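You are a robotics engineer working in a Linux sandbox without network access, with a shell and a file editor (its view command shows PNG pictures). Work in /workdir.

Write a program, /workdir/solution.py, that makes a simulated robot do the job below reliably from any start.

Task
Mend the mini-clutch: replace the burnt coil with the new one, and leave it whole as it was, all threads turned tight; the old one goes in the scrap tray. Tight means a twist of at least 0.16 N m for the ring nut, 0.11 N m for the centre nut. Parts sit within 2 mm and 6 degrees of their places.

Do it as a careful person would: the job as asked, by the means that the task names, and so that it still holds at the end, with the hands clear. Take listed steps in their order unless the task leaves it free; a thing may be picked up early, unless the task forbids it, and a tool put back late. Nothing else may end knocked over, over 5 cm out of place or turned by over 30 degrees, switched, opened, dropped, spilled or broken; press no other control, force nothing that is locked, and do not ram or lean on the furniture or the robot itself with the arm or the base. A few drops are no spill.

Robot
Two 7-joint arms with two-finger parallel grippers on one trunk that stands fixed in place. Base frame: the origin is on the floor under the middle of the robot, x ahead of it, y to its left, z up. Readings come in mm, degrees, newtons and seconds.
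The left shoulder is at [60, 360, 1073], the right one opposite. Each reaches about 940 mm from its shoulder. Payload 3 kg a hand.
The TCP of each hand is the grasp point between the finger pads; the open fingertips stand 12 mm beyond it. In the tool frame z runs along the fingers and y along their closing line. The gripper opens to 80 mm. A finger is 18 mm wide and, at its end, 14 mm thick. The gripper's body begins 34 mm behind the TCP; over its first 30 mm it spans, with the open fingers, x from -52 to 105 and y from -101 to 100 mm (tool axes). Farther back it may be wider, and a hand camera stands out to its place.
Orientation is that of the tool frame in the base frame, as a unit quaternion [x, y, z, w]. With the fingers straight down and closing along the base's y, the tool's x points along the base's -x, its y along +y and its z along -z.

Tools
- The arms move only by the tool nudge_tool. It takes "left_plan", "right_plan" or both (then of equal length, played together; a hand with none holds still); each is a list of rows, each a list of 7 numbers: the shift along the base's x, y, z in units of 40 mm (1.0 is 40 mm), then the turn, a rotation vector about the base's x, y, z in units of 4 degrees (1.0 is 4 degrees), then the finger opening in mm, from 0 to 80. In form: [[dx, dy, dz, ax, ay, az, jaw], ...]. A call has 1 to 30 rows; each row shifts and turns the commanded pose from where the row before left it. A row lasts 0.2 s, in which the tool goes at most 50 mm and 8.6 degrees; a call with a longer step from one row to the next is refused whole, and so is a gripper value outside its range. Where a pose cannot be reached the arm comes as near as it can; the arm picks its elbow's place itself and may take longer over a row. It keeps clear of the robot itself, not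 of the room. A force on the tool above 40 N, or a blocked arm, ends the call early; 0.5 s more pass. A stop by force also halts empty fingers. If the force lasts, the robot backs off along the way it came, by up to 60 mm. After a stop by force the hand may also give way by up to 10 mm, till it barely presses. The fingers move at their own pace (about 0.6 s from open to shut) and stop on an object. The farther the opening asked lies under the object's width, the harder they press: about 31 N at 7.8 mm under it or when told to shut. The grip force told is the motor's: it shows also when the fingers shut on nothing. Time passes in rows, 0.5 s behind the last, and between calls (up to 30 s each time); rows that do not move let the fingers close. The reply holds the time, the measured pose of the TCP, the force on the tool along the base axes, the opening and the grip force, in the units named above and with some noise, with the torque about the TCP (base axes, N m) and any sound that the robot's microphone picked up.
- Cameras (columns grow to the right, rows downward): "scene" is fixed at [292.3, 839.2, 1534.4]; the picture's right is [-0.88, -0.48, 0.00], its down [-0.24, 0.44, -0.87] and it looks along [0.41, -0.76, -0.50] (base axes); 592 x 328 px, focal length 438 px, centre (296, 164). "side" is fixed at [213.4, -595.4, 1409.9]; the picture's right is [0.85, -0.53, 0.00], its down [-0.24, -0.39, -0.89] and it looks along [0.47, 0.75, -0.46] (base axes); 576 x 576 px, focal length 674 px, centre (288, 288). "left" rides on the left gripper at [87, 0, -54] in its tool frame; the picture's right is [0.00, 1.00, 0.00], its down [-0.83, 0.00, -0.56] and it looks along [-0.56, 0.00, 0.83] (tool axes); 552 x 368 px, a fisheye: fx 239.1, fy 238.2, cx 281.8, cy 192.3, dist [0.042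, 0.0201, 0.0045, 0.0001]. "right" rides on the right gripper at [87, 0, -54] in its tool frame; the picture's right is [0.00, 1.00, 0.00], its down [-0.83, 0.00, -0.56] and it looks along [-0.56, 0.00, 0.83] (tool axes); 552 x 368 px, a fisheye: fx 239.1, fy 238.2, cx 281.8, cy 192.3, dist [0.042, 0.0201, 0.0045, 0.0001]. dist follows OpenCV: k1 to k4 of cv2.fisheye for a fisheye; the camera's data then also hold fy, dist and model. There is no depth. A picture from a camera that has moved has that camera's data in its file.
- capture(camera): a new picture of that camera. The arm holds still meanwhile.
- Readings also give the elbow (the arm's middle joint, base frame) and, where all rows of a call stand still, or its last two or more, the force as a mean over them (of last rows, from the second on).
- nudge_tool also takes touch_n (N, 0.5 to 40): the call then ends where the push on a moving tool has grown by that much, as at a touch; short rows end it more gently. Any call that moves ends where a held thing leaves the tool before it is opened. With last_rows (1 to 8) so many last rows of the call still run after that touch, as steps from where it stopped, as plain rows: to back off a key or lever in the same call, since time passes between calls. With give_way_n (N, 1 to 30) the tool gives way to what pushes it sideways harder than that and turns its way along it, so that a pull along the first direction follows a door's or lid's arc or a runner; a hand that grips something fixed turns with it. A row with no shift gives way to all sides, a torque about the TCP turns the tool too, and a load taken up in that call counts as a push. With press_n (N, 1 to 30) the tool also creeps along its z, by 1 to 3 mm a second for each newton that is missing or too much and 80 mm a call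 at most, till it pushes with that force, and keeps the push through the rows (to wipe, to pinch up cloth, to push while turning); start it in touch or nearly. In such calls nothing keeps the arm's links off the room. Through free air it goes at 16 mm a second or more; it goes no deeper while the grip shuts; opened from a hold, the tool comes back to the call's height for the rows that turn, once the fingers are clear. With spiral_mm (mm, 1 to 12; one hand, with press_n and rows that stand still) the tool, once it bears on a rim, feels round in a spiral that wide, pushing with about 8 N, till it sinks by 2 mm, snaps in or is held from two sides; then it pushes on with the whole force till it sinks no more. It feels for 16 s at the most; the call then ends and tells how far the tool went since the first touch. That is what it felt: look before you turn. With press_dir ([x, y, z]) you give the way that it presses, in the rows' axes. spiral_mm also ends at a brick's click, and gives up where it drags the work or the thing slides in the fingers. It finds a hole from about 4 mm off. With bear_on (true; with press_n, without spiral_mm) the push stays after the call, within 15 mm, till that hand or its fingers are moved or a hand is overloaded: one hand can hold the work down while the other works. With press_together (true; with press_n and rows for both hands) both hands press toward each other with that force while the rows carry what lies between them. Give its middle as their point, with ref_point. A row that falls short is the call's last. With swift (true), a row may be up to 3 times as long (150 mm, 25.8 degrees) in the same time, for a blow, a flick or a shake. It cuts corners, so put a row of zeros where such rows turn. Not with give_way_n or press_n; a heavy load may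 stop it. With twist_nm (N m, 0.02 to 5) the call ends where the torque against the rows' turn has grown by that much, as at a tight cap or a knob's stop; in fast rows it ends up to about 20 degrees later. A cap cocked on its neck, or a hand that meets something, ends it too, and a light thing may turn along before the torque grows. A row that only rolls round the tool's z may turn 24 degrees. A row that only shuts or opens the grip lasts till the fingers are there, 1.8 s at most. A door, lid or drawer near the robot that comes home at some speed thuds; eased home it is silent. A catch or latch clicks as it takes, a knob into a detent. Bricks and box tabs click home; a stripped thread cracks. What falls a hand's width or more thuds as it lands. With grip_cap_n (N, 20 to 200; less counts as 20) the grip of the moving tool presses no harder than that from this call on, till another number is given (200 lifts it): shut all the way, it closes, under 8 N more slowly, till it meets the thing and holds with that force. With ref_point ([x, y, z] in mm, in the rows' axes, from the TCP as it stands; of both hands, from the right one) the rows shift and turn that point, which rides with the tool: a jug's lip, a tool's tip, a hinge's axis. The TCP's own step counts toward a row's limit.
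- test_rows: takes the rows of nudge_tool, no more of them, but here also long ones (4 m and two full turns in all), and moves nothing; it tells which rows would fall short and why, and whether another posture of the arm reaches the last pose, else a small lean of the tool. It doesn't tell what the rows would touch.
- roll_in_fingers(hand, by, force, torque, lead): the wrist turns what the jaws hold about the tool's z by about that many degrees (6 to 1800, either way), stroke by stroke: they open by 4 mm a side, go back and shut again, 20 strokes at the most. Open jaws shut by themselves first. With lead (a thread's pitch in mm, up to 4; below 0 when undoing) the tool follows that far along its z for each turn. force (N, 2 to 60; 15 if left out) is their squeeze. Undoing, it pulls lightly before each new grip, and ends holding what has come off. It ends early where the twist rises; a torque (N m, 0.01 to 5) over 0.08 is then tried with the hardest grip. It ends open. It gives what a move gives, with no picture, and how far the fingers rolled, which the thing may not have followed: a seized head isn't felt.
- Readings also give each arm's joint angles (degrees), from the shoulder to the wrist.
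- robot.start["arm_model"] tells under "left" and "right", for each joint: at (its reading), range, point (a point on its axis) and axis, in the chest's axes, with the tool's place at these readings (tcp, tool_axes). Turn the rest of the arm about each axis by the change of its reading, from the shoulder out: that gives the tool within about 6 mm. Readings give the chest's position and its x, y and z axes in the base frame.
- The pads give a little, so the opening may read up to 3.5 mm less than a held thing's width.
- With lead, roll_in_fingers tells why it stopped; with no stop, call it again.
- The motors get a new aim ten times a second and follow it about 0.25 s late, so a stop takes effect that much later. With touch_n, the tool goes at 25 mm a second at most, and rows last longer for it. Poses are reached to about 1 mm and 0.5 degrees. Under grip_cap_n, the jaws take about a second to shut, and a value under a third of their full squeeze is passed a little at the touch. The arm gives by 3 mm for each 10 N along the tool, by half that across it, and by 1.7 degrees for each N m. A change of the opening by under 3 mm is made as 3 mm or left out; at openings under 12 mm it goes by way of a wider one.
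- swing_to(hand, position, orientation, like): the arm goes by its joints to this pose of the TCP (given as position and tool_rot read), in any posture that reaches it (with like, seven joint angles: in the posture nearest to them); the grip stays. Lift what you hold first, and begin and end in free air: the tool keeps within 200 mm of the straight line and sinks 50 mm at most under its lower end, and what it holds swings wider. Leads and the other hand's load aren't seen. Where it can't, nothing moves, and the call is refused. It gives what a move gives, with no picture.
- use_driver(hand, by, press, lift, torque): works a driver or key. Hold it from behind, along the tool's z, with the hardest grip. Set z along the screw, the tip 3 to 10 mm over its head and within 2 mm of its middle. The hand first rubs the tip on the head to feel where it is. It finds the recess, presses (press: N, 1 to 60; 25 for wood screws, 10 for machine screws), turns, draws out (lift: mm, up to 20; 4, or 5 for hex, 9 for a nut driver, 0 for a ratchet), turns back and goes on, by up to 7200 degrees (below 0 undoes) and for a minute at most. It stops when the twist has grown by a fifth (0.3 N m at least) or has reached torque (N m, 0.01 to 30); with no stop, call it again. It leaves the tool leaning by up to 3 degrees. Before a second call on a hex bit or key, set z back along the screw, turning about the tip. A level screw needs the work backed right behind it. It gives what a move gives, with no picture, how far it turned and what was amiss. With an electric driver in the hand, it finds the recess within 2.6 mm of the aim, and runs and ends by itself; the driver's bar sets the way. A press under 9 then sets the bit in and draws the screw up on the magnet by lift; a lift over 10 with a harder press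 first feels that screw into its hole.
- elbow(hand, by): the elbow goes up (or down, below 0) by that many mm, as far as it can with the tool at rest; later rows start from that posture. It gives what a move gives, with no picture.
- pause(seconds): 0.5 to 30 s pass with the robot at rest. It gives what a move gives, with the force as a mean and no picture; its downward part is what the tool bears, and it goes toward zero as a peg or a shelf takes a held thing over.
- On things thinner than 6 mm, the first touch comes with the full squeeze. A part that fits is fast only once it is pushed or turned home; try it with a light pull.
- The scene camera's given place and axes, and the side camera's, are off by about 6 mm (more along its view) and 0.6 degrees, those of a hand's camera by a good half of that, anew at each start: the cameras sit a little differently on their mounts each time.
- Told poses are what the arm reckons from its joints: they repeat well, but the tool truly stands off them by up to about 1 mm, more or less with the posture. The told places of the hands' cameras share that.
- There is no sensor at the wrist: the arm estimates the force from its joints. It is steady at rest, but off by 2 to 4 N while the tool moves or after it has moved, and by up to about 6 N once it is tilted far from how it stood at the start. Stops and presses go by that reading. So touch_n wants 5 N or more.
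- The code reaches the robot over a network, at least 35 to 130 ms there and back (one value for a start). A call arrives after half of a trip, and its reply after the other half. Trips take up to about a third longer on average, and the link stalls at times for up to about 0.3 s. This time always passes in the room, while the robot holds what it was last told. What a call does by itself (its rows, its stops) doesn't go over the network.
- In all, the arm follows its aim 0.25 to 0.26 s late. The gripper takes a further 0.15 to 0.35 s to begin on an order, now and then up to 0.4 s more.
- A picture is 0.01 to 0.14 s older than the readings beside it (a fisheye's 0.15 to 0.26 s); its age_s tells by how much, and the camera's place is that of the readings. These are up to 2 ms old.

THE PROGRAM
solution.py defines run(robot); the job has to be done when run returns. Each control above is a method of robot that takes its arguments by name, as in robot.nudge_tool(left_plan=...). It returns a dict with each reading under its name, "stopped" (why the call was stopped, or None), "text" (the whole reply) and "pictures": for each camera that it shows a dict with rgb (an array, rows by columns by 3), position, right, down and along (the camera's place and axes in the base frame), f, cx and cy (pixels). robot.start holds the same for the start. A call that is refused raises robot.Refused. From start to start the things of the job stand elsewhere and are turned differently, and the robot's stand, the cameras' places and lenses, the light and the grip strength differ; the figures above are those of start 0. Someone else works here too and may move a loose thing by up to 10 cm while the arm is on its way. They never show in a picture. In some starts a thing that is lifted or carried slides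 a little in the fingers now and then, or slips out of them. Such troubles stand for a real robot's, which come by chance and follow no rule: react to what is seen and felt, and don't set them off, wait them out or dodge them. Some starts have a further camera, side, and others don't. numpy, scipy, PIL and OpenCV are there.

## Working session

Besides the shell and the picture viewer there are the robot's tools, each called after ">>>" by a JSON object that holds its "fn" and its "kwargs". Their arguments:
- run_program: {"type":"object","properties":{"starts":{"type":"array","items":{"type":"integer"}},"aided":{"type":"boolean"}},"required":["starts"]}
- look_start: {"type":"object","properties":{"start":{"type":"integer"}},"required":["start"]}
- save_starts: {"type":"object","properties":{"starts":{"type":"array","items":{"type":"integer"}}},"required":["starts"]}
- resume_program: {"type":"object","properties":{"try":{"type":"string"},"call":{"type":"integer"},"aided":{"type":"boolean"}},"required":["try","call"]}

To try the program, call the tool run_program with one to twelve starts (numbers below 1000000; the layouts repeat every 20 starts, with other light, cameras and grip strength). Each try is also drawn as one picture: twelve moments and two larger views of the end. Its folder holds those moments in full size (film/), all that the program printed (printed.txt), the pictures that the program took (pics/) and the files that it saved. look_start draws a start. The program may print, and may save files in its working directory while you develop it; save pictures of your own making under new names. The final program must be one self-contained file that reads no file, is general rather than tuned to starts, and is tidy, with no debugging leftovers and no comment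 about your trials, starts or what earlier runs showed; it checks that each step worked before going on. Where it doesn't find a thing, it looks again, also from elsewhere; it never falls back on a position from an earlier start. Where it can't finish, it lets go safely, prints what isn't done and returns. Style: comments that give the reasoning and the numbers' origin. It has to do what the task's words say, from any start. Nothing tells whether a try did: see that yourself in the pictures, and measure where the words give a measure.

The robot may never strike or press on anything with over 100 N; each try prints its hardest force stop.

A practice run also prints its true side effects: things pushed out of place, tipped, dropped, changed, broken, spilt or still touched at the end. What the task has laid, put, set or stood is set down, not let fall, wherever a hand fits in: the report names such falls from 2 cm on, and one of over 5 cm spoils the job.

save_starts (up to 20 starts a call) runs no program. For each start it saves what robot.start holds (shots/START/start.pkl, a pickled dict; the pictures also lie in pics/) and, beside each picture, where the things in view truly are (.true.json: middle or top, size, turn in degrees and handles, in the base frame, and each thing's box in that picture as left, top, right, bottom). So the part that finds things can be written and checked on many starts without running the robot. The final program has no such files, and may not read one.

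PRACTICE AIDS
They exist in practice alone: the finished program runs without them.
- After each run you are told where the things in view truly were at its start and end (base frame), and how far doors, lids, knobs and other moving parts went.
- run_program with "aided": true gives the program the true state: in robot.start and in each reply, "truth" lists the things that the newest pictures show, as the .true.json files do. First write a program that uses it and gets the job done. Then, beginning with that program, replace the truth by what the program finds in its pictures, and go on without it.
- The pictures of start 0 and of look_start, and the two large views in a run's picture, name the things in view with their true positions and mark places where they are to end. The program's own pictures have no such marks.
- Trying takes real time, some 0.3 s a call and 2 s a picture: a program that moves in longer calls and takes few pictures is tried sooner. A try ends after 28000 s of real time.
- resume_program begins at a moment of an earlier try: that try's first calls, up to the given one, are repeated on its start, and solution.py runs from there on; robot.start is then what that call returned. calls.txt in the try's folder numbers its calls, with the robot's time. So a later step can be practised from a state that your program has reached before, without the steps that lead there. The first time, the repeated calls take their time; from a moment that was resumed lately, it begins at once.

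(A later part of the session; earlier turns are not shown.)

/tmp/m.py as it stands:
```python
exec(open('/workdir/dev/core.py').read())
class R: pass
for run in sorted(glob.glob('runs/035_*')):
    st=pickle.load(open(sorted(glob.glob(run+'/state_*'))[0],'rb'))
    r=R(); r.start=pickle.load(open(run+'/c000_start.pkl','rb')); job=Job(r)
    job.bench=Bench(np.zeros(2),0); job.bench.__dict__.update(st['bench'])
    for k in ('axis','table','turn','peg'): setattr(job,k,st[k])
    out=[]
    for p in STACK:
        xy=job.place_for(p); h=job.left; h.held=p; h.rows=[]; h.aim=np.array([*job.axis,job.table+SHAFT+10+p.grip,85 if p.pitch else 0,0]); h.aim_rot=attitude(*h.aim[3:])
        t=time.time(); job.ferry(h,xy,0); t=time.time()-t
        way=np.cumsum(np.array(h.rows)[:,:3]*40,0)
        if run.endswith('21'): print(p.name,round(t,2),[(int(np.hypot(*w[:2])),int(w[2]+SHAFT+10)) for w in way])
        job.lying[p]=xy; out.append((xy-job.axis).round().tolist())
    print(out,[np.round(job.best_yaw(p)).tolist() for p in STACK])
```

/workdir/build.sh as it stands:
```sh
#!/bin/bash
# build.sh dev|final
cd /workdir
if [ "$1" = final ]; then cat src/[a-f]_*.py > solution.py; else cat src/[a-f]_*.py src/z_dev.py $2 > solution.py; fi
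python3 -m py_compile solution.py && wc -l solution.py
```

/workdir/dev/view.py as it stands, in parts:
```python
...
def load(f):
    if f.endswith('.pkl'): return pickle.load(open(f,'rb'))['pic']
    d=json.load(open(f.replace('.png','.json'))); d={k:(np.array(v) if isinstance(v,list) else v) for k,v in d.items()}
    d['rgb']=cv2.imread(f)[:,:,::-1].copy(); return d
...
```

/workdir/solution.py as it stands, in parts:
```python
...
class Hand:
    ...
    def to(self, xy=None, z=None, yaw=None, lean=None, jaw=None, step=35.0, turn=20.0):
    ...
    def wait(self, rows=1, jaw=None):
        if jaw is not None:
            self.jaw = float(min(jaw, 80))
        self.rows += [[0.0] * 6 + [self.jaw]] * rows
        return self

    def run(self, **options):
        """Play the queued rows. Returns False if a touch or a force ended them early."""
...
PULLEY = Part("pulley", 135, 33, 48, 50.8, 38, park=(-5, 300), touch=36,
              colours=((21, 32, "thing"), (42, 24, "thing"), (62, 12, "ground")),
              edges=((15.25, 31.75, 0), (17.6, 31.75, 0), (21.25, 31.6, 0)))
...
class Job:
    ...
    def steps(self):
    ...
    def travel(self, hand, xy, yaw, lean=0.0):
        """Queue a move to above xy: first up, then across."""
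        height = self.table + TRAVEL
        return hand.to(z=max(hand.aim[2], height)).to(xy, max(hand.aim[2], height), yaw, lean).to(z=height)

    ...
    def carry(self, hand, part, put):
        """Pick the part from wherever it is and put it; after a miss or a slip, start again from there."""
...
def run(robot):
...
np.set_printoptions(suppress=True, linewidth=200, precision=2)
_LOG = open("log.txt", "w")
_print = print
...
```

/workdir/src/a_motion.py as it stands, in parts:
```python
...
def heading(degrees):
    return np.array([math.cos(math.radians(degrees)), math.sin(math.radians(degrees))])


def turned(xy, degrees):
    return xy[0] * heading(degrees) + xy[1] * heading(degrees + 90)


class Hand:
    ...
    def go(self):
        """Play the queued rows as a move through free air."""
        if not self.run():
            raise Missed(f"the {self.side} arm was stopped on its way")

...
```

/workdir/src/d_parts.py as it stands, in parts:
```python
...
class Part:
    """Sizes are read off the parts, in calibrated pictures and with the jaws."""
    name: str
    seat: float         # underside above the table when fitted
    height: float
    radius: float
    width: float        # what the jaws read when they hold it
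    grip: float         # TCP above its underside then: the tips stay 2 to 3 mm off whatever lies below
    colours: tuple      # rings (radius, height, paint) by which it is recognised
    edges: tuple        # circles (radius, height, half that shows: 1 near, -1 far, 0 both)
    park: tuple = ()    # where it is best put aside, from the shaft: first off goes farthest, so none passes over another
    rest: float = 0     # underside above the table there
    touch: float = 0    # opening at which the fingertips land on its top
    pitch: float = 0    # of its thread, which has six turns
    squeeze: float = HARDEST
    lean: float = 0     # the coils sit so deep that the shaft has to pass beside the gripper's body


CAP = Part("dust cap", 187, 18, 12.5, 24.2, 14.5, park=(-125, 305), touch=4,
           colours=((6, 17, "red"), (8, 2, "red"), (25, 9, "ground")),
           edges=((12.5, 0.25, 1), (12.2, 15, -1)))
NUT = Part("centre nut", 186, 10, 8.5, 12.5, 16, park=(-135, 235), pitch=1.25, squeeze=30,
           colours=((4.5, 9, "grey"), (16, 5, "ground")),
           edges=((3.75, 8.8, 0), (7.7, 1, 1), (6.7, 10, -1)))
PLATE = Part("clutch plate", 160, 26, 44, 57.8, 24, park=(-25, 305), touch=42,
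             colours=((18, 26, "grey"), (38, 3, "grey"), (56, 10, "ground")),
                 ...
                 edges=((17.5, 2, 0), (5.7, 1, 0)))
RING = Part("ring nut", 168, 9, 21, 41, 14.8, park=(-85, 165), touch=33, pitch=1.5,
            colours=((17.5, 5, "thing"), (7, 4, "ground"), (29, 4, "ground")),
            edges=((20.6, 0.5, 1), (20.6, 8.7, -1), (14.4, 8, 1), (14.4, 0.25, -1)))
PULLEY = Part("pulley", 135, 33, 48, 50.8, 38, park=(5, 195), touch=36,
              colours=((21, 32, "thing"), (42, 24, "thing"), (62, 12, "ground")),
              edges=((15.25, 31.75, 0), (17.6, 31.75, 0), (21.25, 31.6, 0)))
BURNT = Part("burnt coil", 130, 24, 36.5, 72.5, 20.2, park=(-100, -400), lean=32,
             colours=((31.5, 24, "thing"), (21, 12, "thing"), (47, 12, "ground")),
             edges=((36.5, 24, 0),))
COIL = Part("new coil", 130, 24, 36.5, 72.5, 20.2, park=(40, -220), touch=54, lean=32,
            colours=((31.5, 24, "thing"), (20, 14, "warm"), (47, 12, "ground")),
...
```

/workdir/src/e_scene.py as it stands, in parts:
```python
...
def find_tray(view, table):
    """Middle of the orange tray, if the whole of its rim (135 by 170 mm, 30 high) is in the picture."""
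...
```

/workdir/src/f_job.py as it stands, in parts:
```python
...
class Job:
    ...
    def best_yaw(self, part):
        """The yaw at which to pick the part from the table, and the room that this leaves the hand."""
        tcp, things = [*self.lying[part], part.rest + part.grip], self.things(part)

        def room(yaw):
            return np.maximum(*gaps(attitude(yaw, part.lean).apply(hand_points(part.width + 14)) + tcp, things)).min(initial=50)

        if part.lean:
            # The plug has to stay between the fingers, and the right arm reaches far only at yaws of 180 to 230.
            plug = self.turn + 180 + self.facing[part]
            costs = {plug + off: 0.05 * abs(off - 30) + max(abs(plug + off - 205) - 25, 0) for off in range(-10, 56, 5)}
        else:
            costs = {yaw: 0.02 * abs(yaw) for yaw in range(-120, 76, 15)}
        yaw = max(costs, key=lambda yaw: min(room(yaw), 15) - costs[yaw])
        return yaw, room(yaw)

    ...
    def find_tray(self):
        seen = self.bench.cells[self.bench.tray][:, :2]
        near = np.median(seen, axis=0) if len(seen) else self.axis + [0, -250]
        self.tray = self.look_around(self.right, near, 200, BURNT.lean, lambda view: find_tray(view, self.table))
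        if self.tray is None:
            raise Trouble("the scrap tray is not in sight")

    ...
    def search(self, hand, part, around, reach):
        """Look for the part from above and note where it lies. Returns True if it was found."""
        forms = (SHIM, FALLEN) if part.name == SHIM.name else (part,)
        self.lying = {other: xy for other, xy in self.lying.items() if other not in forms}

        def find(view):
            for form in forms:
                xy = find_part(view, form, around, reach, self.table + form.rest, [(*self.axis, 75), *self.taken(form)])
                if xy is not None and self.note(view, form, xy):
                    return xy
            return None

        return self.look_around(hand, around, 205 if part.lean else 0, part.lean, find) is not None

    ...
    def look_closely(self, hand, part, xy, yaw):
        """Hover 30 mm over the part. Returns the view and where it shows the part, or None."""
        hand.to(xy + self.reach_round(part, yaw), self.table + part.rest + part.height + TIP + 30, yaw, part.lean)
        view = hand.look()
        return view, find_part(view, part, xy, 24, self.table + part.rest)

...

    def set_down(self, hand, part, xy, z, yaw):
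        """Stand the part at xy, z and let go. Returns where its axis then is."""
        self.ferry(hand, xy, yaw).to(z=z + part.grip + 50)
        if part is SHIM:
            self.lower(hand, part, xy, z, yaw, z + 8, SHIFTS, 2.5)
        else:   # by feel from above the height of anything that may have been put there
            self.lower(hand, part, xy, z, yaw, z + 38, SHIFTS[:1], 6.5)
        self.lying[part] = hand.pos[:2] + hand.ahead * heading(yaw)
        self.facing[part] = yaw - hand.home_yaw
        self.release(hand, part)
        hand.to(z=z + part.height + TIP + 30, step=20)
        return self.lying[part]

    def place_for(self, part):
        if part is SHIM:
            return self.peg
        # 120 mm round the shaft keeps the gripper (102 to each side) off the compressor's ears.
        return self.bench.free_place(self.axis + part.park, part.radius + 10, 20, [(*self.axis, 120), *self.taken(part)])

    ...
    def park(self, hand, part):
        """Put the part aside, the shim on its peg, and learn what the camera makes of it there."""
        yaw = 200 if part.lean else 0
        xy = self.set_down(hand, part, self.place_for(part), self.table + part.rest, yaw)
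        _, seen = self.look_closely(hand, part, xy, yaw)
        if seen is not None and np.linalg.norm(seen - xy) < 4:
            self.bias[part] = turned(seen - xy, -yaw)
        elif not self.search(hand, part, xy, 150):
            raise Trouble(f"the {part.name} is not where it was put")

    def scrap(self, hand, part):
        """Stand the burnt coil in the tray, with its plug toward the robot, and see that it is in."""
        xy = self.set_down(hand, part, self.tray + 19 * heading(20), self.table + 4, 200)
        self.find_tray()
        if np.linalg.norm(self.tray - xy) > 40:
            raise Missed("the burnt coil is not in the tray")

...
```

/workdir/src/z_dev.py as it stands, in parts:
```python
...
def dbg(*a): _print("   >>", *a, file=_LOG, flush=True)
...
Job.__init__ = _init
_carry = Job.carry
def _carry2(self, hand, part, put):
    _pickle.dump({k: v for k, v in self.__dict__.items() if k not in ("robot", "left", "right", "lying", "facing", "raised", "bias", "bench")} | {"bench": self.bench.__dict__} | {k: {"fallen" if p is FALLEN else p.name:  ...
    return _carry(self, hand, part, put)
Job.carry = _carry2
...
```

```bash
cd /workdir; python3 - <<'E'
def sub(path, old, new, count=1):
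    s=open(path).read(); assert s.count(old)>=1,(path,old); open(path,'w').write(s.replace(old,new,count))
d='src/d_parts.py'; e='src/e_scene.py'; f='src/f_job.py'
sub(d,'park=(-125, 305)','park=(-135, 300)')
sub(d,'park=(-135, 235), pitch=1.25, squeeze=30,','park=(-140, 230), yaw=60, pitch=1.25, squeeze=30,')
sub(d,'park=(-25, 305)','park=(-42, 308)')
sub(d,'park=(-85, 165), touch=33','park=(-88, 165), yaw=60, touch=33')
sub(d,'park=(5, 195)','park=(10, 195)')
sub(d,'park=(-100, -400), lean=32','park=(-100, -400), yaw=200, lean=32')
sub(d,'park=(40, -220), touch=54','park=(40, -220), yaw=200, touch=54')
sub(d,'''    rest: float = 0     # underside above the table there
''','''    rest: float = 0     # underside above the table there
    yaw: float = 0      # of the hand there: near the one it has on the shaft
''')
sub(f,'costs = {yaw: 0.02 * abs(yaw) for','costs = {yaw: 0.02 * abs(yaw - part.yaw) for')
sub(f,'205 if part.lean else 0, part.lean, find','part.yaw, part.lean, find')
sub(f,'near, 200, BURNT.lean','near, BURNT.yaw, BURNT.lean')
sub(f,'''        yaw = 200 if part.lean else 0
        xy = self.set_down(hand, part, self.place_for(part), self.table + part.rest, yaw)
        _, seen = self.look_closely(hand, part, xy, yaw)
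''','''        xy = self.set_down(hand, part, self.place_for(part), self.table + part.rest)
        _, seen = self.look_closely(hand, part, xy, part.yaw)
''')
sub(f,'turned(seen - xy, -yaw)','turned(seen - xy, -part.yaw)')
sub(f,'''    def set_down(self, hand, part, xy, z, yaw):
        """Stand the part at xy, z and let go. Returns where its axis then is."""
''','''    def set_down(self, hand, part, xy, z):
        """Stand the part at xy, z and let go. Returns where its axis then is."""
        yaw = part.yaw
''')
sub(f,'self.table + 4, 200)','self.table + 4)')
sub(f,'''        xy = self.set_down(hand, part, self.tray + 19 * heading(20), self.table + 4)
        self.find_tray()
''','''        try:
            xy = self.set_down(hand, part, self.tray + 19 * heading(20), self.table + 4)
        except Missed:
            if hand.held:   # it stood on something: the tray may have been moved
                self.find_tray()
            raise
        self.find_tray()
''')
sub('src/z_dev.py','''_carry = Job.carry
def _carry2(self, hand, part, put):
''','''_carry = Job.carry
def _carry2(self, hand, part, put):
    dbg("CARRY", part.name)
''')
E
./build.sh dev; python3 /tmp/m.py | tail -8
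```

```text
1180 solution.py
[[-137.0, 298.0], [-142.0, 228.0], [-42.0, 308.0], [-124.0, 65.0], [-87.0, 163.0], [13.0, 198.0]] [[0.0, 16.0], [60.0, 17.0], [0.0, 19.0], [-15.0, 15.0], [15.0, 16.0], [15.0, 20.0]]
[[-137.0, 300.0], [-142.0, 230.0], [-42.0, 310.0], [-125.0, 65.0], [-87.0, 165.0], [13.0, 200.0]] [[0.0, 16.0], [60.0, 17.0], [0.0, 19.0], [-15.0, 16.0], [15.0, 16.0], [0.0, 15.0]]
[[-134.0, 299.0], [-139.0, 229.0], [-44.0, 309.0], [-125.0, 66.0], [-89.0, 164.0], [11.0, 199.0]] [[0.0, 16.0], [60.0, 17.0], [0.0, 19.0], [-15.0, 16.0], [15.0, 16.0], [15.0, 19.0]]
[[-137.0, 299.0], [-142.0, 229.0], [-42.0, 309.0], [-125.0, 65.0], [-87.0, 164.0], [13.0, 199.0]] [[0.0, 16.0], [60.0, 17.0], [0.0, 19.0], [-15.0, 15.0], [15.0, 16.0], [15.0, 20.0]]
[[-137.0, 300.0], [-142.0, 230.0], [-42.0, 310.0], [-125.0, 65.0], [-87.0, 165.0], [13.0, 200.0]] [[0.0, 16.0], [60.0, 17.0], [0.0, 19.0], [-15.0, 15.0], [15.0, 16.0], [0.0, 15.0]]
[[-136.0, 298.0], [-141.0, 228.0], [-41.0, 308.0], [-125.0, 65.0], [-86.0, 163.0], [14.0, 198.0]] [[0.0, 16.0], [60.0, 17.0], [0.0, 19.0], [-15.0, 16.0], [15.0, 16.0], [15.0, 20.0]]
[[-136.0, 298.0], [-141.0, 228.0], [-41.0, 308.0], [-125.0, 65.0], [-86.0, 163.0], [14.0, 198.0]] [[0.0, 16.0], [60.0, 17.0], [0.0, 19.0], [-15.0, 16.0], [15.0, 16.0], [15.0, 20.0]]
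[[-134.0, 299.0], [-139.0, 229.0], [-44.0, 309.0], [-125.0, 65.0], [-89.0, 164.0], [11.0, 199.0]] [[0.0, 16.0], [60.0, 17.0], [0.0, 19.0], [-15.0, 16.0], [15.0, 16.0], [15.0, 20.0]]
```

>>> {"fn": "run_program", "kwargs": {"starts": [50,51,52,53], "aided": true}}

```text
start 50: the program ran to its end; ended at 923 s after 483 calls; force stops 0; side effects: none; picture: runs/036_start50/film.png
truly, at the start (base frame, mm): new coil middle [766.0, -84.0, 852.0], turned -96.0 degrees; six-rib pulley middle [720.0, 90.0, 992.0], turned -90.0 degrees; clutch plate middle [720.0, 90.0, 1013.0], turned -90.0 degrees; dust cap middle [720.0, 90.0, 1036.0], turned -90.0 degrees; burnt coil middle [705.0, 90.0, 982.0], turned -90.0 degrees; scrap top [615.0, -140.0, 844.0], turned -90.0 degrees; scrap tray middle [615.0, -140.0, 855.0], turned -90.0 degrees
truly, at the end (base frame, mm): new coil middle [705.0, 90.0, 982.0], turned -90.0 degrees; six-rib pulley middle [720.0, 90.0, 992.0], turned -90.0 degrees; clutch plate middle [720.0, 90.0, 1013.0], turned -90.0 degrees; dust cap middle [720.0, 90.0, 1036.0], turned -90.0 degrees; burnt coil middle [618.0, -130.0, 856.0], turned -100.0 degrees; scrap top [615.0, -140.0, 844.0], turned -90.0 degrees; scrap tray middle [615.0, -140.0, 855.0], turned -90.0 degrees
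truly, parts that move: spare ring pliers grip turns from 0 (shut) to 9 (open) degrees: -0 at the start, -0 to -0 on the way, -0 at the end
the clutch plate slipped out of the fingers; trying again
The clutch is whole again with the new coil, and the burnt one is in the tray.

start 51: the program ran to its end; ended at 968 s after 502 calls; force stops 0; side effects: none; picture: runs/036_start51/film.png
truly, at the start (base frame, mm): new coil middle [778.0, -170.0, 852.0], turned -81.0 degrees; six-rib pulley middle [720.0, 40.0, 992.0], turned -90.0 degrees; clutch plate middle [720.0, 40.0, 1013.0], turned -90.0 degrees; dust cap middle [720.0, 40.0, 1036.0], turned -90.0 degrees; burnt coil middle [705.0, 40.0, 982.0], turned -90.0 degrees; scrap top [615.0, -190.0, 844.0], turned -90.0 degrees
truly, at the end (base frame, mm): new coil middle [706.0, 40.0, 982.0], turned -91.0 degrees; six-rib pulley middle [720.0, 40.0, 992.0], turned -89.0 degrees; clutch plate middle [720.0, 40.0, 1013.0], turned -90.0 degrees; dust cap middle [720.0, 40.0, 1036.0], turned -90.0 degrees; burnt coil middle [618.0, -182.0, 856.0], turned -100.0 degrees; scrap top [615.0, -190.0, 844.0], turned -90.0 degrees; scrap tray middle [615.0, -190.0, 855.0], turned -90.0 degrees
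truly, parts that move: spare ring pliers grip turns from 0 (shut) to 9 (open) degrees: -0 at the start, -0 to -0 on the way, -0 at the end
the new coil slipped out of the fingers; trying again
the new coil has been moved; trying again
the pulley slipped out of the fingers; trying again
The clutch is whole again with the new coil, and the burnt one is in the tray.

start 52: the program ran to its end; ended at 927 s after 476 calls; force stops 0; side effects: none; picture: runs/036_start52/film.png
truly, at the start (base frame, mm): new coil middle [764.0, -109.0, 852.0], turned -103.0 degrees; six-rib pulley middle [720.0, 90.0, 992.0], turned -90.0 degrees; clutch plate middle [720.0, 90.0, 1013.0], turned -90.0 degrees; dust cap middle [720.0, 90.0, 1036.0], turned -90.0 degrees; burnt coil middle [705.0, 90.0, 982.0], turned -90.0 degrees; scrap top [615.0, -140.0, 844.0], turned -90.0 degrees
truly, at the end (base frame, mm): new coil middle [706.0, 90.0, 982.0], turned -89.0 degrees; six-rib pulley middle [720.0, 90.0, 992.0], turned -91.0 degrees; clutch plate middle [720.0, 90.0, 1013.0], turned -90.0 degrees; dust cap middle [720.0, 90.0, 1036.0], turned -90.0 degrees; burnt coil middle [618.0, -131.0, 856.0], turned -100.0 degrees; scrap top [615.0, -140.0, 844.0], turned -90.0 degrees; scrap tray middle [615.0, -140.0, 855.0], turned -90.0 degrees
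truly, parts that move: spare ring pliers grip turns from 0 (shut) to 9 (open) degrees: -0 at the start, -0 to -0 on the way, -0 at the end
The clutch is whole again with the new coil, and the burnt one is in the tray.

start 53: the program ran to its end; ended at 932 s after 468 calls; force stops 0; side effects: none; picture: runs/036_start53/film.png
truly, at the start (base frame, mm): new coil middle [765.0, -143.0, 852.0], turned -87.0 degrees; six-rib pulley middle [720.0, 90.0, 992.0], turned -90.0 degrees; clutch plate middle [720.0, 90.0, 1013.0], turned -90.0 degrees; dust cap middle [720.0, 90.0, 1036.0], turned -90.0 degrees; burnt coil middle [705.0, 90.0, 982.0], turned -90.0 degrees; scrap top [615.0, -140.0, 844.0], turned -90.0 degrees
truly, at the end (base frame, mm): new coil middle [706.0, 90.0, 982.0], turned -90.0 degrees; six-rib pulley middle [720.0, 90.0, 992.0], turned -90.0 degrees; clutch plate middle [720.0, 90.0, 1013.0], turned -90.0 degrees; dust cap middle [720.0, 90.0, 1036.0], turned -90.0 degrees; burnt coil middle [618.0, -131.0, 856.0], turned -100.0 degrees; scrap top [615.0, -140.0, 844.0], turned -90.0 degrees; scrap tray middle [615.0, -140.0, 855.0], turned -90.0 degrees
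truly, parts that move: spare ring pliers grip turns from 0 (shut) to 9 (open) degrees: -0 at the start, -0 to -0 on the way, -0 at the end
The clutch is whole again with the new coil, and the burnt one is in the tray.
```

```bash
cd /workdir; cat > dev/ev.sh <<'E'
#!/bin/bash
# events of runs
for r in "$@"; do echo "== $r: $(grep -h '>> top_of' $r/log.txt | awk '{printf "%s ", $NF}') | lower $(grep -h '>> lower' $r/log.txt | awk '{printf "%s ", $NF}')"
grep -B1 -A4 '^## .*\(again\|Stopped\)' $r/log.txt | grep -v '>>\|^--\|trace<' | sed -e 's/ypr=.*w=/w=/' -e 's/; the commanded.*//' -e 's/_carry2.//' | cut -c1-190; done
E
chmod +x dev/ev.sh; dev/ev.sh runs/036*
```

```text
== runs/036_start50: 0.84 -0.7 -0.47 -0.6 0.0 -0.3 -0.2 -0.2  | lower 0.0 -0.1 -0.8 -1.0 -0.2 0.9 0.8 0.5 -0.4 -0.2 0.1 0.3 0.7 0.4 
387 t=744.3 settle<lower clutchplate l n=18 d=[  41.2 -307.1  161. ] jaw=0  p=[704.9, 205.6, 1079.4] w=0.0 g=25.8 stopped in row 13 (left hand): the held thing left the tool
## the clutch plate slipped out of the fingers; trying again
389 t=747.8 look_around<search clutchplate l n=5 d=[ 0.   0.  23.4] jaw=72  p=[704.8, 206.0, 1102.7] w=71.4 g=0.1  
390 capture left trace-search-look_around_clutchplate [('clutch plate', [704.0, 233.0, 853.0], -88.0, 0)]
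483 t=923.2 stand_aside  l n=15 d=[-160.   360.1   59.8] jaw=4  p=[560.4, 450.3, 1132.9] w=4.2 g=0.1  
## The clutch is whole again with the new coil, and the burnt one is in the tray.
== runs/036_start51: -0.31 -0.7 0.33 -0.9 -0.1 -0.6 -0.2 -0.6  | lower 0.0 0.1 -0.5 0.4 0.4 -0.2 -0.4 2.5 3.7 0.3 -0.1 0.2 -0.2 0.1 
251 t=505.7 pick_from_table<newcoil r n=4 d=[ 0.  0. 50.] jaw=0  p=[787.4, -171.0, 910.3] w=0.0 g=19.6 stopped in row 4 (right hand): the held thing left the tool
## the new coil slipped out of the fingers; trying again
253 t=510.8 look_around<search newcoil r n=12 d=[  0.   0. 192.] jaw=80  p=[787.2, -171.0, 1102.5] w=80.0 g=0.1  
254 capture right trace-search-look_around_newcoil [('new coil', [779.0, -170.0, 852.0], -81.0, 0)]
## the new coil has been moved; trying again
260 t=519.7 pick_from_table<newcoil r n=6 d=[  1.5 -81.4   0. ] jaw=80  p=[794.9, -248.6, 1102.5] w=80.0 g=0.1  
261 t=521.6 look_closely<pick_from_table newcoil r n=7 d=[   0.     0.  -195.7] jaw=80  p=[794.7, -248.9, 906.9] w=80.0 g=0.1  
262 capture right pick_from_table-look_closely_newcoil [('new coil', [785.0, -248.0, 852.0], -79.0, 0)]
300 t=583.4 settle<lower pulley l n=14 d=[ -13.3 -197.8  161. ] jaw=0  p=[730.2, 204.1, 1040.8] w=2.2 g=0.1 stopped in row 5 (left hand): the held thing left the tool
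## the pulley slipped out of the fingers; trying again
302 t=586.9 look_around<search pulley l n=5 d=[ 0.   0.  61.5] jaw=65  p=[730.3, 204.4, 1102.2] w=64.2 g=0.0  
303 capture left trace-search-look_around_pulley [('six-rib pulley', [732.0, 197.0, 856.0], -90.0, 0)]
502 t=967.8 stand_aside  l n=15 d=[-159.6  360.3   62.7] jaw=4  p=[559.7, 400.6, 1132.7] w=4.3 g=0.1  
## The clutch is whole again with the new coil, and the burnt one is in the tray.
== runs/036_start52: 0.05 -0.4 0.03 -0.5 0.1 -0.6 0.1 -0.2  | lower 0.1 -0.6 -0.6 -1.0 0.6 -0.1 0.2 -0.2 -0.4 0.0 0.7 -0.1 0.2 0.0 
476 t=926.6 stand_aside  l n=15 d=[-160.4  359.9   60.6] jaw=4  p=[559.4, 450.6, 1132.4] w=4.2 g=0.0  
## The clutch is whole again with the new coil, and the burnt one is in the tray.
== runs/036_start53: -0.91 -0.5 -0.37 -0.6 -0.1 -0.6 -0.1 -0.5  | lower -0.2 -0.8 -0.6 -0.8 -0.7 -0.1 0.0 0.0 -0.3 1.1 0.9 0.4 0.4 -0.3 
468 t=932.2 stand_aside  l n=15 d=[-159.   360.    61.4] jaw=4  p=[561.0, 450.4, 1133.3] w=4.3 g=0.0  
## The clutch is whole again with the new coil, and the burnt one is in the tray.
```

```bash
cd /workdir; cat > dev/drop.py <<'E'

_rng = None
def _drop(self, hand, part):
    global _rng
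    if _rng is None: _rng = np.random.default_rng(int(self.robot.start["pictures"]["left"]["rgb"].astype(int).sum()))
    goal = self.tray if part is BURNT else self.place_for(part)
    u = (goal - self.axis) / np.linalg.norm(goal - self.axis)
    inward = _rng.random() < 0.5 and part is not BURNT
    off = _rng.uniform(10, 120)
    here = hand.aim[:2].copy()
    hand.to(z=self.table + 215 + part.grip)
    lead = 45   # the jaws' latency against the arm's
    if inward:
        hand.to(here + u * 200).wait(2).go()
        hand.to(here + u * (off + lead), step=33); hand.jaw = min(80, part.width + 14); hand.to(here + u * max(off - 35, 0), step=33)
    else:
        hand.wait().go()
        if off > lead: hand.to(here + u * (off - lead), step=33)
        else: hand.wait(jaw=min(80, part.width + 14)) if off < lead - 20 else None
        hand.jaw = min(80, part.width + 14); hand.to(here + u * (off + 35), step=33)
    hand.held = None
    hand.wait(8).run()
    name = part.name if part is not PULLEY else "six-rib pulley"
    seen = None
    def grab():
        nonlocal seen
        hand.wait().run()
        for t in self.robot.capture(camera=hand.side).get("truth", []):
            if t["name"] == name: seen = t
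    y0 = part.yaw if part.lean else 0
    for dx, dy, yaw in ((0, 150, y0), (0, 0, -90 if not part.lean else y0), (-30, -130, y0)):
        if part.lean and dy > 0: continue
        self.travel(hand, self.axis + [dx, dy], yaw, part.lean).to(z=self.table + 300); grab()
    if seen is None:
        for t in self.robot.r.capture(camera="scene").get("truth", []):
            if t["name"] == name: seen = t
    if seen is not None:
        c = np.array(seen["centre"])
        if c[2] > 800 and np.linalg.norm(c[:2] - self.axis) < 400 and c[0] < 800:
            self.travel(hand, c[:2], y0, part.lean); grab()
            if np.linalg.norm(c[:2] - self.axis) > 170: hand.to(z=self.table + 120); grab()
        c = np.array(seen["centre"])
        dbg("DROP", part.name, "in" if inward else "out", round(off), "->", (c - [*self.axis, self.table]).round().tolist(), "tilt", seen["tilt"], "yaw", seen["yaw"])
    else: dbg("DROP", part.name, "in" if inward else "out", round(off), "-> unseen")
Job.park = _drop; Job.scrap = _drop
Job.take_off = lambda self, part: self.carry(self.left, part, self.park)
_steps = Job.steps
Job.steps = lambda self: _steps(self)[:14]
Job.let_go = lambda self, hand: None
_p = print
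def print(*a, **k): _print("##", *a, file=_LOG, flush=True)
E
./build.sh dev dev/drop.py; python3 - <<'E'
exec(open('/workdir/solution.py').read().replace('open("log.txt", "w")','open("/tmp/log.txt","w")'))
import pickle
class R: pass
r=R(); r.start=pickle.load(open('/workdir/runs/036_start50/c000_start.pkl','rb')); _print([n for n,_ in Job(r).steps()][-3:])
E
```

```text
1231 solution.py
['find the scrap tray', 'find the new coil', 'put the burnt coil in the scrap tray']
```

>>> {"fn": "run_program", "kwargs": {"starts": [0,3,12,17,18,21,24,33,42,46], "aided": true}}

```text
start 0: the program ran to its end; ended at 487 s after 237 calls; force stops 0; side effects: cl burnt coil was dropped, not set down; picture: runs/037_start0/film.png
truly, at the start (base frame, mm): new coil middle [782.0, -76.0, 852.0], turned -108.0 degrees; six-rib pulley middle [720.0, 140.0, 992.0], turned -90.0 degrees; clutch plate middle [720.0, 140.0, 1013.0], turned -90.0 degrees; dust cap middle [720.0, 140.0, 1036.0], turned -90.0 degrees; burnt coil middle [705.0, 140.0, 982.0], turned -90.0 degrees; scrap top [615.0, -90.0, 844.0], turned -90.0 degrees
truly, at the end (base frame, mm): 
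truly, parts that move: spare ring pliers grip turns from 0 (shut) to 9 (open) degrees: -0 at the start, -0 to -0 on the way, -0 at the end

start 3: the program ran to its end; ended at 481 s after 234 calls; force stops 0; side effects: cl burnt coil on the floor; cl plate on the floor; cl cap on the floor; cl scrap was pushed out of place; cl burnt coil was dropped, not set down; picture: runs/037_start3/film.png
truly, at the start (base frame, mm): new coil middle [767.0, -63.0, 852.0], turned -81.0 degrees; six-rib pulley middle [720.0, 90.0, 992.0], turned -90.0 degrees; clutch plate middle [720.0, 90.0, 1013.0], turned -90.0 degrees; dust cap middle [720.0, 90.0, 1036.0], turned -90.0 degrees; burnt coil middle [705.0, 90.0, 982.0], turned -90.0 degrees; scrap top [615.0, -140.0, 844.0], turned -90.0 degrees; scrap tray middle [615.0, -140.0, 855.0], turned -90.0 degrees
truly, at the end (base frame, mm): new coil middle [767.0, -63.0, 852.0], turned -81.0 degrees; six-rib pulley middle [711.0, 298.0, 857.0], turned -7.0 degrees; gap shim middle [682.0, 243.0, 841.0], turned 80.0 degrees; clutch plate middle [821.0, 1308.0, 13.0], turned 17.0 degrees; ring nut middle [673.0, 172.0, 853.0], turned -77.0 degrees; centre nut middle [530.0, 272.0, 847.0], turned -146.0 degrees; dust cap middle [927.0, 344.0, 13.0], turned -52.0 degrees; burnt coil middle [746.0, -137.0, 30.0], turned 41.0 degrees; scrap top [623.0, -237.0, 844.0], turned -119.0 degrees; scrap tray middle [623.0, -237.0, 855.0], turned -119.0 degrees; leaflet middle [986.0, 71.0, 973.0], turned -79.0 degrees
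truly, parts that move: spare ring pliers grip turns from 0 (shut) to 9 (open) degrees: -0 at the start, -0 to -0 on the way, -0 at the end

start 12: the program ran to its end; ended at 220 s after 136 calls; force stops 0; side effects: none; picture: runs/037_start12/film.png
truly, at the start (base frame, mm): new coil middle [764.0, -109.0, 852.0], turned -103.0 degrees; six-rib pulley middle [720.0, 90.0, 992.0], turned -90.0 degrees; clutch plate middle [720.0, 90.0, 1013.0], turned -90.0 degrees; dust cap middle [720.0, 90.0, 1036.0], turned -90.0 degrees; burnt coil middle [705.0, 90.0, 982.0], turned -90.0 degrees; scrap top [615.0, -140.0, 844.0], turned -90.0 degrees
truly, at the end (base frame, mm): new coil middle [764.0, -109.0, 852.0], turned -103.0 degrees; six-rib pulley middle [720.0, 90.0, 992.0], turned -90.0 degrees; clutch plate middle [720.0, 90.0, 1013.0], turned -90.0 degrees; dust cap middle [720.0, 90.0, 1037.0], turned -80.0 degrees; burnt coil middle [705.0, 90.0, 982.0], turned -90.0 degrees; scrap top [615.0, -140.0, 844.0], turned -90.0 degrees; leaflet middle [981.0, 20.0, 973.0], turned -82.0 degrees; scrap tray middle [615.0, -140.0, 855.0], turned -90.0 degrees
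truly, parts that move: spare ring pliers grip turns from 0 (shut) to 9 (open) degrees: -0 at the start, -0 to -0 on the way, -0 at the end

start 17: the program ran to its end; ended at 484 s after 239 calls; force stops 0; side effects: cl plate on the floor; cl cap on the floor; picture: runs/037_start17/film.png
truly, at the start (base frame, mm): new coil middle [766.0, -151.0, 852.0], turned -91.0 degrees; six-rib pulley middle [720.0, 90.0, 992.0], turned -90.0 degrees; clutch plate middle [720.0, 90.0, 1013.0], turned -90.0 degrees; dust cap middle [720.0, 90.0, 1036.0], turned -90.0 degrees; burnt coil middle [705.0, 90.0, 982.0], turned -90.0 degrees; scrap top [615.0, -140.0, 844.0], turned -90.0 degrees
truly, at the end (base frame, mm): new coil middle [766.0, -151.0, 852.0], turned -91.0 degrees; six-rib pulley middle [751.0, 312.0, 856.0], turned 60.0 degrees; gap shim middle [644.0, 138.0, 845.0], turned -90.0 degrees; clutch plate middle [425.0, 666.0, 13.0], turned -98.0 degrees; ring nut middle [665.0, 285.0, 845.0], turned -4.0 degrees; centre nut middle [613.0, 103.0, 847.0], turned -105.0 degrees; dust cap middle [-512.0, 1291.0, 9.0], turned -138.0 degrees; burnt coil middle [702.0, 83.0, 1016.0], turned -76.0 degrees; scrap top [615.0, -140.0, 844.0], turned -90.0 degrees; leaflet middle [940.0, 135.0, 973.0], turned -77.0 degrees; scrap tray middle [615.0, -140.0, 855.0], turned -90.0 degrees
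truly, parts that move: spare ring pliers grip turns from 0 (shut) to 9 (open) degrees: -0 at the start, -0 to -0 on the way, -0 at the end

start 18: the program ran to its end; ended at 497 s after 243 calls; force stops 0; side effects: cl nut on the floor; cl cap on the floor; cl burnt coil was dropped, not set down; picture: runs/037_start18/film.png
truly, at the start (base frame, mm): new coil middle [783.0, 33.0, 852.0], turned -84.0 degrees; six-rib pulley middle [720.0, 190.0, 992.0], turned -90.0 degrees; clutch plate middle [720.0, 190.0, 1013.0], turned -90.0 degrees; dust cap middle [720.0, 190.0, 1036.0], turned -90.0 degrees; burnt coil middle [705.0, 190.0, 982.0], turned -90.0 degrees; scrap top [615.0, -40.0, 844.0], turned -90.0 degrees
truly, at the end (base frame, mm): new coil middle [783.0, 33.0, 852.0], turned -84.0 degrees; six-rib pulley middle [740.0, 483.0, 870.0], turned -112.0 degrees; gap shim middle [644.0, 228.0, 845.0], turned -92.0 degrees; clutch plate middle [658.0, 491.0, 853.0], turned 94.0 degrees; ring nut middle [658.0, 323.0, 845.0], turned 101.0 degrees; dust cap middle [695.0, 1276.0, 9.0], turned -49.0 degrees; burnt coil middle [509.0, 138.0, 852.0], turned 17.0 degrees; scrap top [611.0, -66.0, 844.0], turned -87.0 degrees; scrap tray middle [611.0, -66.0, 855.0], turned -87.0 degrees
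truly, parts that move: spare ring pliers grip turns from 0 (shut) to 9 (open) degrees: -0 at the start, -0 to -0 on the way, -0 at the end

start 21: the program ran to its end; ended at 400 s after 206 calls; force stops 0; side effects: cl cap on the floor; picture: runs/037_start21/film.png
truly, at the start (base frame, mm): new coil middle [791.0, -103.0, 852.0], turned -96.0 degrees; six-rib pulley middle [720.0, 90.0, 992.0], turned -90.0 degrees; clutch plate middle [720.0, 90.0, 1013.0], turned -90.0 degrees; dust cap middle [720.0, 90.0, 1036.0], turned -90.0 degrees; burnt coil middle [705.0, 90.0, 982.0], turned -90.0 degrees; scrap top [615.0, -140.0, 844.0], turned -90.0 degrees
truly, at the end (base frame, mm): 
truly, parts that move: spare ring pliers grip turns from 0 (shut) to 9 (open) degrees: -0 at the start, -0 to -0 on the way, -0 at the end

start 24: the program ran to its end; ended at 507 s after 239 calls; force stops 0; side effects: cl pulley on the floor; cl plate on the floor; cl scrap was pushed out of place; cl burnt coil was dropped, not set down; picture: runs/037_start24/film.png
truly, at the start (base frame, mm): new coil middle [770.0, -92.0, 852.0], turned -101.0 degrees; six-rib pulley middle [720.0, 90.0, 992.0], turned -90.0 degrees; clutch plate middle [720.0, 90.0, 1013.0], turned -90.0 degrees; dust cap middle [720.0, 90.0, 1036.0], turned -90.0 degrees; burnt coil middle [705.0, 90.0, 982.0], turned -90.0 degrees; scrap top [615.0, -140.0, 844.0], turned -90.0 degrees
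truly, at the end (base frame, mm): 
truly, parts that move: spare ring pliers grip turns from 0 (shut) to 9 (open) degrees: -0 at the start, -0 to -0 on the way, -0 at the end

start 33: the program ran to its end; ended at 540 s after 273 calls; force stops 0; side effects: cl burnt coil on the floor; cl burnt coil was dropped, not set down; cl pulley was dropped, not set down; cl plate was dropped, not set down; picture: runs/037_start33/film.png
truly, at the start (base frame, mm): new coil middle [765.0, -143.0, 852.0], turned -87.0 degrees; six-rib pulley middle [720.0, 90.0, 992.0], turned -90.0 degrees; clutch plate middle [720.0, 90.0, 1013.0], turned -90.0 degrees; dust cap middle [720.0, 90.0, 1036.0], turned -90.0 degrees; burnt coil middle [705.0, 90.0, 982.0], turned -90.0 degrees; scrap top [615.0, -140.0, 844.0], turned -90.0 degrees
truly, at the end (base frame, mm): 
truly, parts that move: spare ring pliers grip turns from 0 (shut) to 9 (open) degrees: -0 at the start, -0 to -0 on the way, -0 at the end

start 42: the program ran to its end; ended at 498 s after 239 calls; force stops 6, the hardest at 51 N; side effects: cl plate on the floor; cl pulley is still touched; picture: runs/037_start42/film.png
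truly, at the start (base frame, mm): new coil middle [783.0, -143.0, 852.0], turned -87.0 degrees; six-rib pulley middle [720.0, 90.0, 992.0], turned -90.0 degrees; clutch plate middle [720.0, 90.0, 1013.0], turned -90.0 degrees; dust cap middle [720.0, 90.0, 1036.0], turned -90.0 degrees; burnt coil middle [705.0, 90.0, 982.0], turned -90.0 degrees; scrap top [615.0, -140.0, 844.0], turned -90.0 degrees
truly, at the end (base frame, mm): new coil middle [783.0, -143.0, 852.0], turned -87.0 degrees; six-rib pulley middle [726.0, 116.0, 1016.0], turned -105.0 degrees; gap shim middle [621.0, 142.0, 844.0], turned -78.0 degrees; clutch plate middle [413.0, 304.0, 13.0], turned 121.0 degrees; ring nut middle [668.0, 161.0, 869.0], turned 161.0 degrees; centre nut middle [136.0, -139.0, 54.0], turned -58.0 degrees; dust cap middle [818.0, 412.0, 849.0], turned 23.0 degrees; burnt coil middle [706.0, 90.0, 982.0], turned -89.0 degrees; scrap top [615.0, -140.0, 844.0], turned -90.0 degrees; leaflet middle [961.0, 188.0, 973.0], turned -90.0 degrees; scrap tray middle [615.0, -140.0, 855.0], turned -90.0 degrees
truly, parts that move: spare ring pliers grip turns from 0 (shut) to 9 (open) degrees: -0 at the start, -0 to -0 on the way, -0 at the end

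start 46: the program ran to its end; ended at 484 s after 238 calls; force stops 0; side effects: cl plate on the floor; cl scrap was pushed out of place; cl burnt coil was dropped, not set down; picture: runs/037_start46/film.png
truly, at the start (base frame, mm): new coil middle [758.0, -65.0, 852.0], turned -91.0 degrees; six-rib pulley middle [720.0, 90.0, 992.0], turned -90.0 degrees; clutch plate middle [720.0, 90.0, 1013.0], turned -90.0 degrees; dust cap middle [720.0, 90.0, 1036.0], turned -90.0 degrees; burnt coil middle [705.0, 90.0, 982.0], turned -90.0 degrees; scrap top [615.0, -140.0, 844.0], turned -90.0 degrees; scrap tray middle [615.0, -140.0, 855.0], turned -90.0 degrees
truly, at the end (base frame, mm): 
truly, parts that move: spare ring pliers grip turns from 0 (shut) to 9 (open) degrees: -0 at the start, -0 to -0 on the way, -0 at the end
```

```bash
cd /workdir; for f in runs/037*/log.txt; do grep -H '>> DROP' $f | sed -e 's/runs.037_start//' -e 's/.log.txt: *>> DROP//'; done | awk '{s=$1; $1=""; print $0, "#"s}' | sort -k1,2 -k4,4n
```

```text
 burnt coil out 23 -> unseen #0
 burnt coil out 27 -> unseen #33
 burnt coil out 40 -> [-18.0, -7.0, 175.0] tilt 31 yaw -76.0 #17
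 burnt coil out 77 -> unseen #24
 burnt coil out 95 -> [26.0, -227.0, -810.0] tilt 90 yaw 41.0 #3
 burnt coil out 103 -> [-211.0, -52.0, 12.0] tilt 180 yaw 17.0 #18
 burnt coil out 112 -> unseen #46
 centre nut out 34 -> [-190.0, 182.0, 7.0] tilt 104 yaw -146.0 #3
 centre nut out 49 -> unseen #21
 centre nut in 55 -> [-585.0, -229.0, -787.0] tilt 96 yaw -58.0 #42
 centre nut out 72 -> [-94.0, 23.0, 6.0] tilt 104 yaw -131.0 #17
 centre nut out 82 -> [-39.0, 68.0, 12.0] tilt 0 yaw 145.0 #0
 centre nut in 90 -> unseen #24
 centre nut out 93 -> [-50.0, 85.0, 16.0] tilt 0 yaw 145.0 #46
 centre nut in 102 -> [-112.0, -61.0, 6.0] tilt 104 yaw -177.0 #33
 centre nut out 105 -> unseen #18
 clutch plate in 16 -> unseen #21
 clutch plate in 67 -> [-308.0, 214.0, -828.0] tilt 180 yaw 121.0 #42
 clutch plate in 68 -> [-74.0, 349.0, 12.0] tilt 0 yaw -101.0 #33
 clutch plate in 83 -> [-34.0, 284.0, 13.0] tilt 180 yaw 77.0 #18
 clutch plate in 88 -> [-295.0, 576.0, -828.0] tilt 0 yaw -98.0 #17
 clutch plate in 93 -> [101.0, 1218.0, -827.0] tilt 180 yaw 17.0 #3
 clutch plate in 94 -> unseen #24
 clutch plate out 94 -> [-32.0, 281.0, 12.0] tilt 180 yaw 70.0 #46
 clutch plate in 115 -> unseen #0
 dust cap in 14 -> [207.0, 254.0, -827.0] tilt 90 yaw -52.0 #3
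 dust cap out 24 -> [0.0, -0.0, 197.0] tilt 0 yaw -90.0 #12
 dust cap out 37 -> [-103.0, 278.0, 8.0] tilt 0 yaw -70.0 #0
 dust cap in 38 -> [45.0, 115.0, 8.0] tilt 180 yaw -104.0 #33
 dust cap out 59 -> [-54.0, 156.0, 9.0] tilt 0 yaw 14.0 #24
 dust cap in 78 -> [-1232.0, 1201.0, -832.0] tilt 180 yaw -138.0 #17
 dust cap out 102 -> unseen #21
 dust cap out 110 -> [-25.0, 1086.0, -831.0] tilt 180 yaw -49.0 #18
 dust cap out 116 -> [97.0, 322.0, 8.0] tilt 0 yaw 23.0 #42
 dust cap in 120 -> [-51.0, 110.0, 8.0] tilt 180 yaw 26.0 #46
 gap shim out 22 -> [-0.0, -1.0, 180.0] tilt 0 yaw -90.0 #46
 gap shim in 23 -> [-139.0, 110.0, 1.0] tilt 180 yaw 76.0 #24
 gap shim in 36 -> [-41.0, 21.0, 161.0] tilt 0 yaw -90.0 #3
 gap shim in 87 -> [-76.0, 38.0, 5.0] tilt 14 yaw -92.0 #18
 gap shim out 87 -> [-100.0, 52.0, 3.0] tilt 10 yaw -78.0 #42
 gap shim out 95 -> [-76.0, 48.0, 4.0] tilt 14 yaw -90.0 #17
 gap shim in 98 -> unseen #0
 gap shim out 105 -> [-83.0, 45.0, 0.0] tilt 0 yaw -89.0 #33
 pulley in 102 -> unseen #24
 pulley in 25 -> [31.0, 222.0, 15.0] tilt 180 yaw 60.0 #17
 pulley in 67 -> unseen #0
 pulley in 69 -> unseen #33
 pulley out 112 -> [-9.0, 208.0, 17.0] tilt 1 yaw -7.0 #3
 pulley out 37 -> [-2.0, 26.0, 175.0] tilt 47 yaw -95.0 #42
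 pulley out 56 -> unseen #46
 pulley out 57 -> [20.0, 293.0, 30.0] tilt 18 yaw -112.0 #18
 ring nut out 22 -> [0.0, -0.0, 181.0] tilt 0 yaw 152.0 #33
 ring nut out 28 -> [-53.0, 71.0, 28.0] tilt 90 yaw 161.0 #42
 ring nut in 41 -> unseen #0
 ring nut in 44 -> [-62.0, 133.0, 5.0] tilt 0 yaw 101.0 #18
 ring nut out 48 -> unseen #46
 ring nut in 77 -> [-47.0, 82.0, 13.0] tilt 180 yaw -77.0 #3
 ring nut out 113 -> [-55.0, 195.0, 4.0] tilt 0 yaw -4.0 #17
 ring nut in 114 -> [-49.0, 130.0, 5.0] tilt 0 yaw 136.0 #24
```

```bash
cd /workdir; ./build.sh dev
```

```text
1180 solution.py
```

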